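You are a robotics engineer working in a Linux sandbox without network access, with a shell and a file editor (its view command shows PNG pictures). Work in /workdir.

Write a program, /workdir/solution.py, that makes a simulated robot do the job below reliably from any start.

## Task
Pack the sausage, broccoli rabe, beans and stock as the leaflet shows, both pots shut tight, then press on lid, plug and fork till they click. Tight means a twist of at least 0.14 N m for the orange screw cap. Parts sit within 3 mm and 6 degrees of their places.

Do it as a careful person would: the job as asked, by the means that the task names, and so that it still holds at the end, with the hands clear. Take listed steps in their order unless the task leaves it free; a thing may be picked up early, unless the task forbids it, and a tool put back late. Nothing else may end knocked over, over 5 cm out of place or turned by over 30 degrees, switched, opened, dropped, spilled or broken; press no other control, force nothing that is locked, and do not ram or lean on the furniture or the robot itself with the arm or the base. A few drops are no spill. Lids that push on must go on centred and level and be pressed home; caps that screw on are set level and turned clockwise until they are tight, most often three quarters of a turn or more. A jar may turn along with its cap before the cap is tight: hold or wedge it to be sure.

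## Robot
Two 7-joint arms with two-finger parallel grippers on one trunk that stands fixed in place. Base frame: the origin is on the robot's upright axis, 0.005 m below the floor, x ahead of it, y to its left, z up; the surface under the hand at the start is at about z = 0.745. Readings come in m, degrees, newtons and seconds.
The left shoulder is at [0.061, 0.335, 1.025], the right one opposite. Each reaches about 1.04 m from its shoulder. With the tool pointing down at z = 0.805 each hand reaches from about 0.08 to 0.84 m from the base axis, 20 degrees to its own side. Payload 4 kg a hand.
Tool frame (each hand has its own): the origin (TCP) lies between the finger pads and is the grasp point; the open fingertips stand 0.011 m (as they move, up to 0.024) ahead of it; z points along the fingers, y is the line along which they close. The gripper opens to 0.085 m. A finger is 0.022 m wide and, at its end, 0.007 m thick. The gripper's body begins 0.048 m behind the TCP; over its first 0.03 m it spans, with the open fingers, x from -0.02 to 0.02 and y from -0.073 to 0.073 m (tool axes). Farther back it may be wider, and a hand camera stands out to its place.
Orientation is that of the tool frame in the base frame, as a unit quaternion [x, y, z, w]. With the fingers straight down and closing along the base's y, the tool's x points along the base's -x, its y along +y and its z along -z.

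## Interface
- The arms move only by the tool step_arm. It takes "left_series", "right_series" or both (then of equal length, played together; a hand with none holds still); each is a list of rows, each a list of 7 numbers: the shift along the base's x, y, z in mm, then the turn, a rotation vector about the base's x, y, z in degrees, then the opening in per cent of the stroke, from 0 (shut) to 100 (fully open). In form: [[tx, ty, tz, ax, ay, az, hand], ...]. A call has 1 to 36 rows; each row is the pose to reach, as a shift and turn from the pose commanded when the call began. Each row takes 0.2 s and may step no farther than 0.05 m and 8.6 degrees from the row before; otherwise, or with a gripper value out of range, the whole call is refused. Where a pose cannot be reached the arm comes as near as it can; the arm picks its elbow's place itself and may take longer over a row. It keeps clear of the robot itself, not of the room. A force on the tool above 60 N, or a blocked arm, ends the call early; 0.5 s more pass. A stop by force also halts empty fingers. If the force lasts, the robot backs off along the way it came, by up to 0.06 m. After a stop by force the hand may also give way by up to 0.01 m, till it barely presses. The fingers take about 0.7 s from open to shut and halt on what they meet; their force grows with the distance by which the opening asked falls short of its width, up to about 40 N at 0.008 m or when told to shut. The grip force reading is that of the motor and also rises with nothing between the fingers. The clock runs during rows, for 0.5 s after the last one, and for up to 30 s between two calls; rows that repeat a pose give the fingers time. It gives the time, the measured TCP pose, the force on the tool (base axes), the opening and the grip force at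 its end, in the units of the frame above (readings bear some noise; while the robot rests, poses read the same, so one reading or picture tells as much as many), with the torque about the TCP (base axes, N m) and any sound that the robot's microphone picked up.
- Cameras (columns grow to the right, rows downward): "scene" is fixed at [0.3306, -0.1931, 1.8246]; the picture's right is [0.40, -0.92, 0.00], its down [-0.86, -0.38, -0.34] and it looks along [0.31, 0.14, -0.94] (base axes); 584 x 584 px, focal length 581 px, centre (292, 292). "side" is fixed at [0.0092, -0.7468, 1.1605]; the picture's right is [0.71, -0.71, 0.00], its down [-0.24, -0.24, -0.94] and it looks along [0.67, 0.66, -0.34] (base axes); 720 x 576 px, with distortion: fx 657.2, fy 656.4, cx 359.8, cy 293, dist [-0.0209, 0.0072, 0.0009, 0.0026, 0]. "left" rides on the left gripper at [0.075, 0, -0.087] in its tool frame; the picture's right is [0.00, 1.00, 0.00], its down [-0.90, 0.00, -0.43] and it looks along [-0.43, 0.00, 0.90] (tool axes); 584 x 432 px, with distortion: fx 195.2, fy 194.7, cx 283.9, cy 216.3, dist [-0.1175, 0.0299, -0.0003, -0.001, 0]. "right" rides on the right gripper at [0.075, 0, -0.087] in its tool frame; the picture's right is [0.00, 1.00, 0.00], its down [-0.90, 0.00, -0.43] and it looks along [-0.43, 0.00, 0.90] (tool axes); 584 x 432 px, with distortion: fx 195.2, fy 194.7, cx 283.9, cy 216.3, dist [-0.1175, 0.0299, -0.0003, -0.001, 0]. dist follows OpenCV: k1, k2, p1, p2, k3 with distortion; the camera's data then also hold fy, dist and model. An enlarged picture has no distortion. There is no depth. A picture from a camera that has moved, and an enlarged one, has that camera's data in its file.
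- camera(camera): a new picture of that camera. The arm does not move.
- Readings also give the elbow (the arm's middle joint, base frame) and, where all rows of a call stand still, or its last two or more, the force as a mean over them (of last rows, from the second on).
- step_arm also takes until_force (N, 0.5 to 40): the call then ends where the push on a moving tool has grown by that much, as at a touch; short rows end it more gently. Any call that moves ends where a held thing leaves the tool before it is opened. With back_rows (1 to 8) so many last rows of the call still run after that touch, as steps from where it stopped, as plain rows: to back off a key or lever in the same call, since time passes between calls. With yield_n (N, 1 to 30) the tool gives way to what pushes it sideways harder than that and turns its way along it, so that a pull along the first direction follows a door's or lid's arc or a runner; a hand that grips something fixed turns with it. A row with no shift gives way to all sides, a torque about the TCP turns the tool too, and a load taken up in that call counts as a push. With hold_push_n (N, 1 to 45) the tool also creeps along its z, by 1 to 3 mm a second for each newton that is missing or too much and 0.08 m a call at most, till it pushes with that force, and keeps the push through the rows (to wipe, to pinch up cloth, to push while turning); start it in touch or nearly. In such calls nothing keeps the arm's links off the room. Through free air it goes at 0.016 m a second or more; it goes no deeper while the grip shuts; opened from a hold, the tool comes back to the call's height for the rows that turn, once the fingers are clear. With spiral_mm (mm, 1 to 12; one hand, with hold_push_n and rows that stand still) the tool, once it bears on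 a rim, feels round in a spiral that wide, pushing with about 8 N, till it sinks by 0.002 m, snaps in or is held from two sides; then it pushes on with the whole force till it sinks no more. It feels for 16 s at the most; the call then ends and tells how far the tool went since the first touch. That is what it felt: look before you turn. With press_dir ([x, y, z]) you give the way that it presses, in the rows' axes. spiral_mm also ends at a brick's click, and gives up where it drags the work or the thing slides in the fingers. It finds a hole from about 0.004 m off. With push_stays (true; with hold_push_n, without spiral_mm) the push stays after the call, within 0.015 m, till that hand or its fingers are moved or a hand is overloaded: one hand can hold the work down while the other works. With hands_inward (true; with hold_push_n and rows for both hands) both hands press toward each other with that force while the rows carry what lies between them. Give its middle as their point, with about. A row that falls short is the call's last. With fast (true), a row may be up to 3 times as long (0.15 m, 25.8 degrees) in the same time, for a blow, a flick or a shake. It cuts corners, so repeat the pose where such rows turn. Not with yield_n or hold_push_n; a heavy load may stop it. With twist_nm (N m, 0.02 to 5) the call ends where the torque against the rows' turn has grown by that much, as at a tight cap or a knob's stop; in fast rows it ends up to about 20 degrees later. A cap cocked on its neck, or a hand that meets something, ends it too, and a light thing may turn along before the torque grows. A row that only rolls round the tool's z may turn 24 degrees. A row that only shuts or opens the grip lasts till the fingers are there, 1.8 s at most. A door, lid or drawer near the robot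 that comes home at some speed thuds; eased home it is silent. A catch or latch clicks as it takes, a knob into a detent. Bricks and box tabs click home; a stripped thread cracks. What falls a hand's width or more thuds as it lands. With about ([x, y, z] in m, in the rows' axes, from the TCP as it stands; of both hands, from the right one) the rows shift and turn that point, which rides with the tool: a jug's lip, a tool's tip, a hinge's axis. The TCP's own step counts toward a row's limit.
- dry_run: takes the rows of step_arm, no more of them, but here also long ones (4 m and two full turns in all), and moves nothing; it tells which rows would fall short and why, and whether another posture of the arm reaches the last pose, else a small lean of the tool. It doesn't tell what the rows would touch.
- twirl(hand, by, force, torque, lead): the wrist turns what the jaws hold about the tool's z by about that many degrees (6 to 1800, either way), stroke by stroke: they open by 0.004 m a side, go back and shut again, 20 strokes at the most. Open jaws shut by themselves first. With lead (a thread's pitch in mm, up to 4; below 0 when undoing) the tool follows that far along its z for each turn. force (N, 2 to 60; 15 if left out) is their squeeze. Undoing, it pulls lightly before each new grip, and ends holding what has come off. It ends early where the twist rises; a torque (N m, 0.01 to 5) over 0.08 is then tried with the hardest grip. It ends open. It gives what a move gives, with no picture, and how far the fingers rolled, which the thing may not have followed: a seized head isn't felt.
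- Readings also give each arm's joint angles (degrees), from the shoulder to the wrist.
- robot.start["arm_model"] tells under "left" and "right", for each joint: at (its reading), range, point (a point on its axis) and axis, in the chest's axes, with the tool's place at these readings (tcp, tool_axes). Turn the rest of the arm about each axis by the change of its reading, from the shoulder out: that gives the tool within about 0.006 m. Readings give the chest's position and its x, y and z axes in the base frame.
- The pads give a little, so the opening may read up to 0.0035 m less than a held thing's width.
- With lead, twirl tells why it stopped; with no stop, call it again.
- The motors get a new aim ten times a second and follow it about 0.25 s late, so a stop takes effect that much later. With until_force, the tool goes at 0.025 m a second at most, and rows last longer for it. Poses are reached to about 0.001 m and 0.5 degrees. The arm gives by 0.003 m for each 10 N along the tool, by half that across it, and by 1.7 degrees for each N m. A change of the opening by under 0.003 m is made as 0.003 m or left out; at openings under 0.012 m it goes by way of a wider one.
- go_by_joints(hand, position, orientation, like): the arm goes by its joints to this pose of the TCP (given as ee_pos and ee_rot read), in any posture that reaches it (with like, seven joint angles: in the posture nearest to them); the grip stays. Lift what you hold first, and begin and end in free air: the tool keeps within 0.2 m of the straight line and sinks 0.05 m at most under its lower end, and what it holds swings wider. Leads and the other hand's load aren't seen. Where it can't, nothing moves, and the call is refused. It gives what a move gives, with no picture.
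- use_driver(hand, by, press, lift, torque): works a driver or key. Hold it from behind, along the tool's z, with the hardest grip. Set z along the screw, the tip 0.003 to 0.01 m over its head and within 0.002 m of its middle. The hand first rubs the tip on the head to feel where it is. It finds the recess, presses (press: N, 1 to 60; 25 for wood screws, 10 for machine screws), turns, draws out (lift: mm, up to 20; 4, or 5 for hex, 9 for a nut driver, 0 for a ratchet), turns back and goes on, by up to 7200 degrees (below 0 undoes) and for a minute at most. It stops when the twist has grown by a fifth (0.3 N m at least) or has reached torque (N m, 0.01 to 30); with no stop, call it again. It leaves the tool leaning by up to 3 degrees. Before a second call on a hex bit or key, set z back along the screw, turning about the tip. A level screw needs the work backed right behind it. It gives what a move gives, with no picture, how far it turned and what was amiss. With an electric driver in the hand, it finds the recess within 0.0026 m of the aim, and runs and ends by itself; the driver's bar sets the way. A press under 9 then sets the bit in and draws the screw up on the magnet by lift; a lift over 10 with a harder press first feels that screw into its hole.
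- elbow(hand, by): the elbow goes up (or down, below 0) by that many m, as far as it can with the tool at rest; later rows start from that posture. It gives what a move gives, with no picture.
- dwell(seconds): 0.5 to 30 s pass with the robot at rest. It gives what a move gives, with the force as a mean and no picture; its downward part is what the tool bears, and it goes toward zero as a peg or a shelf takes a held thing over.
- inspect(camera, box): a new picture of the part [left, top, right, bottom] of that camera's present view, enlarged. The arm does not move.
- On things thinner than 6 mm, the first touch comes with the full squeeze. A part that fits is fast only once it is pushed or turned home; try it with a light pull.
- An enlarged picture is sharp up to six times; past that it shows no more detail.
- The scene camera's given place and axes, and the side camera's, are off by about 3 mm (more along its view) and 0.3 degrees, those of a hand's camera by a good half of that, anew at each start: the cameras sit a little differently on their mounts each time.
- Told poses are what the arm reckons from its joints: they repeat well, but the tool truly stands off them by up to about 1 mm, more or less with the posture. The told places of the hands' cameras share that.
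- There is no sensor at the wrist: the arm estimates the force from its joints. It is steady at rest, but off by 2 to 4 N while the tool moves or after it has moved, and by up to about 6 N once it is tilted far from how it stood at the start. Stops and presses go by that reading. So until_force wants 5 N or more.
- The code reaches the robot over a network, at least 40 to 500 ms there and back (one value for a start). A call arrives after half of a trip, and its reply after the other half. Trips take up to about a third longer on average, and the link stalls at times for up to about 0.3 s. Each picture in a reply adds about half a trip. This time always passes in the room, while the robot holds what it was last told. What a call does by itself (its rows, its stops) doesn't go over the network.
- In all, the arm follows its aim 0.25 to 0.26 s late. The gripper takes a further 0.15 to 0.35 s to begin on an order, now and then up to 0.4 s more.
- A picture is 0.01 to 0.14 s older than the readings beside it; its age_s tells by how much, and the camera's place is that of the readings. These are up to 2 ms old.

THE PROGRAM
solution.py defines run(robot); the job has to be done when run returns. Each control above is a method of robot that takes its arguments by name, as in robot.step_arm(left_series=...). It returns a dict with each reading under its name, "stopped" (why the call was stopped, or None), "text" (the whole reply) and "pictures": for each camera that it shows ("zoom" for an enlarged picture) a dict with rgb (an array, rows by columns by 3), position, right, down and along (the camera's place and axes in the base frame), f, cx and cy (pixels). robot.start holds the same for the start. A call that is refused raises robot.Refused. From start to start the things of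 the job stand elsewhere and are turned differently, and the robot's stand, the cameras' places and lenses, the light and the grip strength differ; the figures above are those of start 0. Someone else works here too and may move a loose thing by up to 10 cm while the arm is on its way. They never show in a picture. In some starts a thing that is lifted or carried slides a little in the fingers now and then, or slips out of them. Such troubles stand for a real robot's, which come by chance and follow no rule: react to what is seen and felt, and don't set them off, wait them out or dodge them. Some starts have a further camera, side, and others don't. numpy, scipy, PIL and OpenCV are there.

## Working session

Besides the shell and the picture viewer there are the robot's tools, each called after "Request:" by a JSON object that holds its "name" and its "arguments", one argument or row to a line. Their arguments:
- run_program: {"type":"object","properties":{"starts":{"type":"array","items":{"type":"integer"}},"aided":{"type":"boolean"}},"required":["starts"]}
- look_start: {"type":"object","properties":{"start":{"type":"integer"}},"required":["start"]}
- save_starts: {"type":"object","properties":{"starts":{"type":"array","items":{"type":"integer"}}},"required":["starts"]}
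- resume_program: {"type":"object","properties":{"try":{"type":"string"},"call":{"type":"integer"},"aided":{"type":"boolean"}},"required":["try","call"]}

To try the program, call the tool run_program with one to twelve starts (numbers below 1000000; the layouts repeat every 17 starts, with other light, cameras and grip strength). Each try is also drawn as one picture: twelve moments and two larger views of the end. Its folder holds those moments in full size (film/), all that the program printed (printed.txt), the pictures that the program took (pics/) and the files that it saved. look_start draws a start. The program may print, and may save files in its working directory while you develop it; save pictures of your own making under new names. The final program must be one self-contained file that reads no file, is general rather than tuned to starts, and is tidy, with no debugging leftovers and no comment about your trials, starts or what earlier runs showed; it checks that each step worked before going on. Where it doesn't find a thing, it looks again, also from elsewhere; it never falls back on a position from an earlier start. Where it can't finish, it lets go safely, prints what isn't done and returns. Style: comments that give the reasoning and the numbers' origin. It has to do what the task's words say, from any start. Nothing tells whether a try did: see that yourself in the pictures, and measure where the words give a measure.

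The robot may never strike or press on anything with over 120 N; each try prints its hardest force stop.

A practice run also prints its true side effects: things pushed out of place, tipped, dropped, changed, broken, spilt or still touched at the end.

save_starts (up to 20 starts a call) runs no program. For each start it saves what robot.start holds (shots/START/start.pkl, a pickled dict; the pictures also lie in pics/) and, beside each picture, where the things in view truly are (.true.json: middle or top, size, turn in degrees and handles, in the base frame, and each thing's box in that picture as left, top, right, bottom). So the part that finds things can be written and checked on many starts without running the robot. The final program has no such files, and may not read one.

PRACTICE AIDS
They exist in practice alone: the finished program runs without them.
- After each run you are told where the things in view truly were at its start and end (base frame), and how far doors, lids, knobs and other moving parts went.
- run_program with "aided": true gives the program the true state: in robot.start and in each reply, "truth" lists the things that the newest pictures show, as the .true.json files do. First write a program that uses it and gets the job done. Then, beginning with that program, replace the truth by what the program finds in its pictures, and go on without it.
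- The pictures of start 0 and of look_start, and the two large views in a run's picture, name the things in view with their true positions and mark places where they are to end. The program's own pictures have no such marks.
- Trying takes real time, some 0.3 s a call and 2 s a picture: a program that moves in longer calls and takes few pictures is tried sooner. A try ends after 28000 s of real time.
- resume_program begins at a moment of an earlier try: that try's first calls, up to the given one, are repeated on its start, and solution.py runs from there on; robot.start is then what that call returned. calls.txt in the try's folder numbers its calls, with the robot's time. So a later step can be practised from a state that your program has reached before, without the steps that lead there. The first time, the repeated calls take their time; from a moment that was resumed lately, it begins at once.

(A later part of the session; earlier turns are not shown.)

View /tmp/s.png

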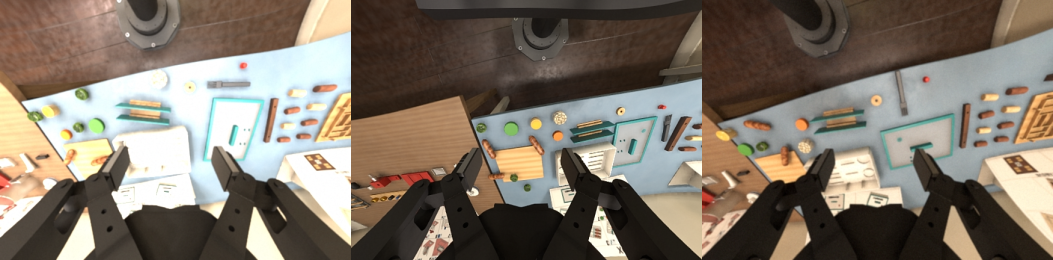

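Request:
{"name": "run_program", "arguments": {
  "starts": [341,342,5037,5070,5088,5092,5074],
  "aided": true
}}

```text
start 341: the program ran to its end; ended at 1387 s after 651 calls; force stops 0; side effects: none; picture: runs/048_start341/film.png
truly, at the start (base frame, m): supper box middle [0.746, 0.083, 0.774], turned -91.0 degrees; divider middle [0.537, 0.128, 0.774], turned -2.0 degrees; divider middle [0.577, 0.127, 0.774], turned -2.0 degrees; browned sausage middle [0.654, -0.27, 0.771], turned -96.0 degrees; broccoli rabe bundle middle [0.596, -0.172, 0.764], turned 77.0 degrees; browned sausage middle [0.564, -0.273, 0.759], turned -178.0 degrees; broccoli rabe bundle middle [0.72, -0.081, 0.765], turned -173.0 degrees; browned sausage middle [0.851, -0.291, 0.759], turned -107.0 degrees; broccoli rabe bundle middle [0.716, -0.158, 0.772], turned 133.0 degrees; white bean pot middle [0.502, -0.001, 0.764], turned -179.0 degrees; chicken stock pot middle [0.562, -0.085, 0.768], turned -176.0 degrees; green pot lid middle [0.557, -0.204, 0.754], turned 174.0 degrees; orange screw cap middle [0.5, -0.13, 0.754], turned -91.0 degrees; box lid middle [0.695, 0.334, 0.763], turned -2.0 degrees; vent plug middle [0.47, 0.277, 0.755], turned -117.0 degrees; travel fork middle [0.502, 0.394, 0.753], turned -87.0 degrees
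truly, at the end (base frame, m): supper box middle [0.746, 0.084, 0.774], turned -92.0 degrees; divider middle [0.743, 0.031, 0.773], turned 88.0 degrees; divider middle [0.745, 0.099, 0.773], turned 88.0 degrees; browned sausage middle [0.693, 0.155, 0.763], turned 89.0 degrees; broccoli rabe bundle middle [0.691, 0.066, 0.764], turned 84.0 degrees; browned sausage middle [0.748, 0.154, 0.763], turned 89.0 degrees; broccoli rabe bundle middle [0.8, 0.063, 0.764], turned 129.0 degrees; browned sausage middle [0.804, 0.153, 0.764], turned -92.0 degrees; broccoli rabe bundle middle [0.745, 0.066, 0.764], turned -179.0 degrees; white bean pot middle [0.783, -0.006, 0.768], turned 162.0 degrees; chicken stock pot middle [0.7, -0.004, 0.772], turned 54.0 degrees; green pot lid middle [0.783, -0.006, 0.784], turned -147.0 degrees; orange screw cap middle [0.7, -0.004, 0.791], turned 50.0 degrees; box lid middle [0.746, 0.084, 0.811], turned -92.0 degrees; vent plug middle [0.793, 0.152, 0.813], turned 82.0 degrees; travel fork middle [0.693, 0.075, 0.813], turned -92.0 degrees

start 342: the program ran to its end; ended at 789 s after 536 calls; force stops 0; side effects: none; picture: runs/048_start342/film.png
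truly, at the start (base frame, m): supper box middle [0.558, 0.132, 0.777], turned -83.0 degrees; divider middle [0.369, 0.15, 0.777], turned 17.0 degrees; divider middle [0.407, 0.161, 0.777], turned 17.0 degrees; browned sausage middle [0.57, -0.097, 0.774], turned -71.0 degrees; broccoli rabe bundle middle [0.626, -0.215, 0.775], turned 145.0 degrees; browned sausage middle [0.651, -0.059, 0.774], turned 103.0 degrees; broccoli rabe bundle middle [0.407, -0.286, 0.763], turned 139.0 degrees; browned sausage middle [0.755, -0.106, 0.77], turned 31.0 degrees; broccoli rabe bundle middle [0.471, -0.078, 0.763], turned 6.0 degrees; white bean pot middle [0.343, -0.072, 0.767], turned 155.0 degrees; chicken stock pot middle [0.418, 0.008, 0.771], turned -87.0 degrees; green pot lid middle [0.406, -0.159, 0.757], turned -113.0 degrees; orange screw cap middle [0.433, -0.241, 0.757], turned -65.0 degrees; box lid middle [0.498, 0.385, 0.766], turned 14.0 degrees; vent plug middle [0.321, 0.323, 0.759], turned -130.0 degrees; travel fork middle [0.284, 0.416, 0.756], turned 116.0 degrees
truly, at the end (base frame, m): supper box middle [0.559, 0.132, 0.777], turned -83.0 degrees; divider middle [0.566, 0.08, 0.776], turned 97.0 degrees; divider middle [0.558, 0.147, 0.776], turned 97.0 degrees; browned sausage middle [0.551, 0.201, 0.766], turned -83.0 degrees; broccoli rabe bundle middle [0.508, 0.108, 0.767], turned -179.0 degrees; browned sausage middle [0.497, 0.195, 0.766], turned 97.0 degrees; broccoli rabe bundle middle [0.616, 0.12, 0.767], turned -171.0 degrees; browned sausage middle [0.605, 0.21, 0.766], turned 97.0 degrees; broccoli rabe bundle middle [0.563, 0.112, 0.767], turned 8.0 degrees; white bean pot middle [0.61, 0.049, 0.771], turned 161.0 degrees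; chicken stock pot middle [0.528, 0.038, 0.775], turned -167.0 degrees; green pot lid middle [0.61, 0.049, 0.787], turned -105.0 degrees; orange screw cap middle [0.528, 0.038, 0.794], turned -161.0 degrees; box lid middle [0.559, 0.132, 0.814], turned -83.0 degrees; vent plug middle [0.595, 0.207, 0.816], turned -124.0 degrees; travel fork middle [0.509, 0.116, 0.816], turned -83.0 degrees

start 5037: the program ran to its end; ended at 1370 s after 840 calls; force stops 0; side effects: none; picture: runs/048_start5037/film.png
truly, at the start (base frame, m): supper box middle [0.711, 0.108, 0.766], turned -82.0 degrees; divider middle [0.536, 0.086, 0.766], turned -6.0 degrees; divider middle [0.576, 0.081, 0.766], turned -6.0 degrees; browned sausage middle [0.744, -0.259, 0.762], turned 141.0 degrees; broccoli rabe bundle middle [0.493, -0.12, 0.752], turned 143.0 degrees; browned sausage middle [0.913, -0.228, 0.756], turned 154.0 degrees; broccoli rabe bundle middle [0.566, -0.333, 0.752], turned -104.0 degrees; browned sausage middle [0.759, -0.121, 0.762], turned 111.0 degrees; broccoli rabe bundle middle [0.612, -0.173, 0.752], turned 100.0 degrees; white bean pot middle [0.455, 0.134, 0.756], turned -96.0 degrees; chicken stock pot middle [0.545, -0.256, 0.76], turned -2.0 degrees; green pot lid middle [0.608, -0.102, 0.745], turned -180.0 degrees; orange screw cap middle [0.645, -0.245, 0.745], turned 106.0 degrees; box lid middle [0.639, 0.397, 0.755], turned 180.0 degrees; vent plug middle [0.409, 0.387, 0.748], turned 59.0 degrees; travel fork middle [0.466, 0.352, 0.744], turned -87.0 degrees
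truly, at the end (base frame, m): supper box middle [0.713, 0.109, 0.766], turned -82.0 degrees; divider middle [0.721, 0.057, 0.765], turned 98.0 degrees; divider middle [0.711, 0.124, 0.765], turned 98.0 degrees; browned sausage middle [0.65, 0.171, 0.754], turned -82.0 degrees; broccoli rabe bundle middle [0.662, 0.083, 0.756], turned 150.0 degrees; browned sausage middle [0.757, 0.186, 0.754], turned 98.0 degrees; broccoli rabe bundle middle [0.716, 0.09, 0.756], turned -37.0 degrees; browned sausage middle [0.703, 0.18, 0.754], turned 98.0 degrees; broccoli rabe bundle middle [0.77, 0.098, 0.756], turned 107.0 degrees; white bean pot middle [0.455, 0.134, 0.756], turned -96.0 degrees; chicken stock pot middle [0.685, 0.015, 0.764], turned 47.0 degrees; green pot lid middle [0.608, -0.102, 0.745], turned -180.0 degrees; orange screw cap middle [0.645, -0.245, 0.745], turned 106.0 degrees; box lid middle [0.639, 0.397, 0.755], turned 180.0 degrees; vent plug middle [0.409, 0.387, 0.748], turned 59.0 degrees; travel fork middle [0.466, 0.352, 0.744], turned -87.0 degrees
Not done (the bean pot is nowhere to be seen): bean pot, green lid, orange cap, box lid, plug, fork

start 5070: the program ran to its end; ended at 839 s after 360 calls; force stops 0; side effects: none; picture: runs/048_start5070/film.png
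truly, at the start (base frame, m): supper box middle [0.741, 0.306, 0.763], turned 104.0 degrees; divider middle [0.503, 0.309, 0.763], turned 9.0 degrees; divider middle [0.543, 0.315, 0.763], turned 9.0 degrees; browned sausage middle [0.667, 0.076, 0.76], turned 162.0 degrees; broccoli rabe bundle middle [0.943, -0.013, 0.749], turned 117.0 degrees; browned sausage middle [0.54, 0.003, 0.748], turned 79.0 degrees; broccoli rabe bundle middle [0.877, -0.041, 0.761], turned 26.0 degrees; browned sausage middle [0.775, 0.163, 0.748], turned -161.0 degrees; broccoli rabe bundle middle [0.629, -0.017, 0.749], turned -84.0 degrees; white bean pot middle [0.62, 0.174, 0.753], turned 39.0 degrees; chicken stock pot middle [0.574, -0.132, 0.757], turned -92.0 degrees; green pot lid middle [0.65, -0.106, 0.743], turned 108.0 degrees; orange screw cap middle [0.539, 0.176, 0.743], turned 45.0 degrees; box lid middle [0.621, 0.592, 0.752], turned 105.0 degrees; vent plug middle [0.396, 0.573, 0.745], turned 136.0 degrees; travel fork middle [0.443, 0.505, 0.742], turned 15.0 degrees
truly, at the end (base frame, m): supper box middle [0.709, 0.332, 0.763], turned 103.0 degrees; divider middle [0.712, 0.317, 0.763], turned 103.0 degrees; divider middle [0.696, 0.383, 0.762], turned 103.0 degrees; browned sausage middle [0.726, 0.263, 0.752], turned 104.0 degrees; broccoli rabe bundle middle [0.773, 0.31, 0.777], turned 76.0 degrees; browned sausage middle [0.673, 0.251, 0.752], turned 104.0 degrees; broccoli rabe bundle middle [0.705, 0.352, 0.753], turned -23.0 degrees; browned sausage middle [0.779, 0.274, 0.752], turned 103.0 degrees; broccoli rabe bundle middle [0.652, 0.337, 0.753], turned -99.0 degrees; white bean pot middle [0.62, 0.174, 0.753], turned 39.0 degrees; chicken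 stock pot middle [0.574, -0.132, 0.757], turned -92.0 degrees; green pot lid middle [0.65, -0.106, 0.743], turned 108.0 degrees; orange screw cap middle [0.539, 0.176, 0.743], turned 45.0 degrees; box lid middle [0.621, 0.592, 0.752], turned 105.0 degrees; vent plug middle [0.396, 0.573, 0.745], turned 136.0 degrees; travel fork middle [0.443, 0.505, 0.742], turned 15.0 degrees
Not done (the broccoli rabe is stuck): broccoli rabe, bean pot, stock pot, green lid, orange cap, box lid, plug, fork

start 5088: the program ran to its end; ended at 799 s after 421 calls; force stops 0; side effects: none; picture: runs/048_start5088/film.png
truly, at the start (base frame, m): supper box middle [0.711, 0.108, 0.76], turned -82.0 degrees; divider middle [0.536, 0.085, 0.76], turned -6.0 degrees; divider middle [0.576, 0.081, 0.76], turned -6.0 degrees; browned sausage middle [0.744, -0.26, 0.757], turned 141.0 degrees; broccoli rabe bundle middle [0.493, -0.12, 0.746], turned 142.0 degrees; browned sausage middle [0.912, -0.228, 0.751], turned 154.0 degrees; broccoli rabe bundle middle [0.566, -0.333, 0.746], turned -105.0 degrees; browned sausage middle [0.759, -0.122, 0.757], turned 111.0 degrees; broccoli rabe bundle middle [0.612, -0.173, 0.746], turned 100.0 degrees; white bean pot middle [0.455, 0.134, 0.75], turned -96.0 degrees; chicken stock pot middle [0.545, -0.257, 0.754], turned -2.0 degrees; green pot lid middle [0.608, -0.102, 0.74], turned -180.0 degrees; orange screw cap middle [0.645, -0.245, 0.74], turned 106.0 degrees; box lid middle [0.639, 0.396, 0.749], turned 180.0 degrees; vent plug middle [0.41, 0.387, 0.742], turned 59.0 degrees; travel fork middle [0.466, 0.351, 0.739], turned -87.0 degrees
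truly, at the end (base frame, m): supper box middle [0.756, 0.198, 0.767], turned 90.0 degrees; divider middle [0.755, 0.119, 0.75], turned 90.0 degrees; divider middle [0.756, 0.25, 0.768], turned 90.0 degrees; browned sausage middle [0.744, -0.26, 0.757], turned 141.0 degrees; broccoli rabe bundle middle [0.493, -0.12, 0.746], turned 142.0 degrees; browned sausage middle [0.912, -0.228, 0.751], turned 154.0 degrees; broccoli rabe bundle middle [0.566, -0.333, 0.746], turned -105.0 degrees; browned sausage middle [0.759, -0.122, 0.757], turned 111.0 degrees; broccoli rabe bundle middle [0.612, -0.173, 0.746], turned 100.0 degrees; white bean pot middle [0.455, 0.134, 0.75], turned -96.0 degrees; chicken stock pot middle [0.545, -0.257, 0.754], turned -2.0 degrees; green pot lid middle [0.608, -0.102, 0.74], turned -180.0 degrees; orange screw cap middle [0.645, -0.245, 0.74], turned 106.0 degrees; box lid middle [0.639, 0.396, 0.749], turned 179.0 degrees; vent plug middle [0.41, 0.387, 0.742], turned 59.0 degrees; travel fork middle [0.466, 0.351, 0.739], turned -87.0 degrees
Not done (the divider is stuck): divider, sausage, sausage, sausage, broccoli rabe, broccoli rabe, broccoli rabe, bean pot, stock pot, green lid, orange cap, box lid, plug, fork

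start 5092: the program ran to its end; ended at 855 s after 453 calls; force stops 0; side effects: none; picture: runs/048_start5092/film.png
truly, at the start (base frame, m): supper box middle [0.579, 0.136, 0.771], turned -85.0 degrees; divider middle [0.36, 0.184, 0.771], turned 1.0 degrees; divider middle [0.4, 0.184, 0.771], turned 1.0 degrees; browned sausage middle [0.499, -0.127, 0.767], turned -117.0 degrees; broccoli rabe bundle middle [0.371, -0.101, 0.757], turned 158.0 degrees; browned sausage middle [0.599, -0.264, 0.762], turned -91.0 degrees; broccoli rabe bundle middle [0.412, -0.258, 0.757], turned 111.0 degrees; browned sausage middle [0.746, -0.191, 0.755], turned 59.0 degrees; broccoli rabe bundle middle [0.677, -0.054, 0.769], turned -66.0 degrees; white bean pot middle [0.421, 0.041, 0.761], turned 4.0 degrees; chicken stock pot middle [0.323, 0.022, 0.765], turned -16.0 degrees; green pot lid middle [0.396, -0.144, 0.75], turned 146.0 degrees; orange screw cap middle [0.354, -0.048, 0.75], turned 139.0 degrees; box lid middle [0.542, 0.4, 0.76], turned 8.0 degrees; vent plug middle [0.313, 0.152, 0.753], turned 24.0 degrees; travel fork middle [0.338, 0.416, 0.749], turned -76.0 degrees
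truly, at the end (base frame, m): supper box middle [0.578, 0.136, 0.771], turned -85.0 degrees; divider middle [0.584, 0.083, 0.77], turned 95.0 degrees; divider middle [0.577, 0.15, 0.77], turned 95.0 degrees; browned sausage middle [0.572, 0.204, 0.759], turned -85.0 degrees; broccoli rabe bundle middle [0.58, 0.117, 0.761], turned -179.0 degrees; browned sausage middle [0.518, 0.2, 0.759], turned -85.0 degrees; broccoli rabe bundle middle [0.527, 0.112, 0.761], turned 144.0 degrees; browned sausage middle [0.627, 0.211, 0.759], turned 95.0 degrees; broccoli rabe bundle middle [0.634, 0.121, 0.761], turned -78.0 degrees; white bean pot middle [0.627, 0.05, 0.765], turned -7.0 degrees; chicken stock pot middle [0.544, 0.043, 0.769], turned -97.0 degrees; green pot lid middle [0.627, 0.05, 0.78], turned 148.0 degrees; orange screw cap middle [0.544, 0.043, 0.788], turned -38.0 degrees; box lid middle [0.578, 0.136, 0.808], turned -85.0 degrees; vent plug middle [0.617, 0.21, 0.81], turned 44.0 degrees; travel fork middle [0.528, 0.121, 0.809], turned -85.0 degrees

start 5074: the program ran to its end; ended at 835 s after 477 calls; force stops 0; side effects: none; picture: runs/048_start5074/film.png
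truly, at the start (base frame, m): supper box middle [0.6, -0.017, 0.758], turned -94.0 degrees; divider middle [0.416, 0.028, 0.758], turned 3.0 degrees; divider middle [0.456, 0.03, 0.758], turned 3.0 degrees; browned sausage middle [0.672, -0.262, 0.755], turned -96.0 degrees; broccoli rabe bundle middle [0.468, -0.26, 0.744], turned -99.0 degrees; browned sausage middle [0.598, -0.25, 0.755], turned -73.0 degrees; broccoli rabe bundle middle [0.753, -0.361, 0.744], turned -121.0 degrees; browned sausage middle [0.352, -0.261, 0.743], turned 70.0 degrees; broccoli rabe bundle middle [0.652, -0.356, 0.756], turned 22.0 degrees; white bean pot middle [0.434, -0.135, 0.748], turned -34.0 degrees; chicken stock pot middle [0.349, 0.041, 0.752], turned 7.0 degrees; green pot lid middle [0.439, -0.37, 0.738], turned -132.0 degrees; orange screw cap middle [0.349, -0.387, 0.738], turned 47.0 degrees; box lid middle [0.638, 0.294, 0.747], turned 8.0 degrees; vent plug middle [0.492, 0.142, 0.74], turned 5.0 degrees; travel fork middle [0.422, 0.275, 0.737], turned -94.0 degrees
truly, at the end (base frame, m): supper box middle [0.601, -0.017, 0.758], turned -94.0 degrees; divider middle [0.602, -0.002, 0.757], turned 86.0 degrees; divider middle [0.598, -0.07, 0.757], turned -94.0 degrees; browned sausage middle [0.66, 0.05, 0.747], turned -94.0 degrees; broccoli rabe bundle middle [0.546, -0.032, 0.748], turned -70.0 degrees; browned sausage middle [0.552, 0.058, 0.747], turned 86.0 degrees; broccoli rabe bundle middle [0.654, -0.04, 0.748], turned -80.0 degrees; browned sausage middle [0.606, 0.054, 0.747], turned 86.0 degrees; broccoli rabe bundle middle [0.601, -0.035, 0.748], turned 61.0 degrees; white bean pot middle [0.634, -0.109, 0.752], turned -5.0 degrees; chicken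 stock pot middle [0.553, -0.104, 0.756], turned -85.0 degrees; green pot lid middle [0.634, -0.109, 0.768], turned -78.0 degrees; orange screw cap middle [0.553, -0.104, 0.775], turned -27.0 degrees; box lid middle [0.601, -0.017, 0.795], turned -94.0 degrees; vent plug middle [0.651, 0.05, 0.797], turned 10.0 degrees; travel fork middle [0.548, -0.023, 0.797], turned -94.0 degrees
```

```bash
cd /workdir/dev; python sum.py 048; wc -l ../src/*
```

```text
341 (L1) div/l5=0.1.. sau/r16 >... bro/r10 > [509 SLIP 13] k E:bro(z-1 e1 t0/0). bro/r16 ? E:bro(z5 e1 t19/31) bro/r26 >...... E:PLU(z0 e1 t99/98) PLU/l16 > E:PLU(z-0 e1 t99/98) PLU/l18 > E:plu(z-0 e1 t0/0).. [1387 JUDGE 16 sausa[-0.6, 2.1, 1.5] y0 t13]
342 (L2) div/l1=0.1.... bro/l0=0.6...... (623 left the)... [789 JUDGE 16 sausa[-1.7, 1.3, 0.5] y0 t7 brocc[1.5, 1.5, -0.0] y0 t0]
5037 (L5) div/l3 [116 blocked div] E:div(z2 e2 t1/0)... sau/r15 [282 sau has been moved] E:sau(z11 e3 t0/0). sau/r24 >. E:bro(z-1 e3 t0/0). bro/r7 (551 left the)=0.1.. bea/l6 ? [684 bean pot lost]+ k SWEEP k [911 bean pot lost] k SWEEP k [1112 bean pot lost] k SWEEP k NOTDONE [1370 JUDGE 16 bea gre ora box plu for]
5070 (L4) div/l3=0.1. SLIDE... E:bro(z-0 e2 t0/0) bro/l2=1.2 DRAG E:bro(z4 e2 t0/0) bro/l16=0.6 bro/l24 [528 SLIP 20] k E:bro(z29 e2 t0/14) DRAG E:bro(z28 e1 t0/14) DRAG E:bro(z29 e3 t0/14) DRAG E:bro(z29 e3 t0/14) DRAG E:bro(z29 e3 t0/14) DRAG E:bro(z29 e2 t0/14) DRAG E:bro(z29 e2 t0/14) NOTDONE [838 JUDGE 16 bro sausa[-2.6, -0.7, 0.5] y0 t90 bea sto gre ora box plu for]
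5074 (L8) div/r1=0.0.. sau/r6 [240 sau lost] E:sau(z12 e2 t0/0)......... (655 left the). p p*.. [835 JUDGE 16]
5088 (L5) div/l3 [121 SLIP 6] k E:div(z5 e1 t2/6) E:DIV(z24 e1 t111/67). DIV/r8 HAND [285 other hand missed div] > DIV/r9 HAND (396 left the) [396 div nogo] k E:div(z3 e4 t8/0) div/l6 [454 box lost] > div/l4 [506 SLIP 10] k E:div(z22 e10 t12/4) div/r13 [591 box lost] > div/l4 ? E:div(z17 e3 t6/5) div/l5=2.5 div/l5 ? E:DIV(z19 e3 t97/93) DIV/l18 [706 jaws missed div] E:DIV(z18 e3 t97/93) DIV/l21 [760 jaws missed div] E:DIV(z17 e2 t98/93) NOTDONE [799 JUDGE 16 div divid[-0.6, -0.5, 2.0] y0 t3]
5092 (L9) div/l2=0.1.............. [855 JUDGE 16]
   137 ../src/10_geometry.py
   328 ../src/20_parts.py
   245 ../src/30_arm.py
   149 ../src/40_view.py
   319 ../src/50_fit.py
   525 ../src/60_bench.py
   743 ../src/70_job.py
  2446 total
```

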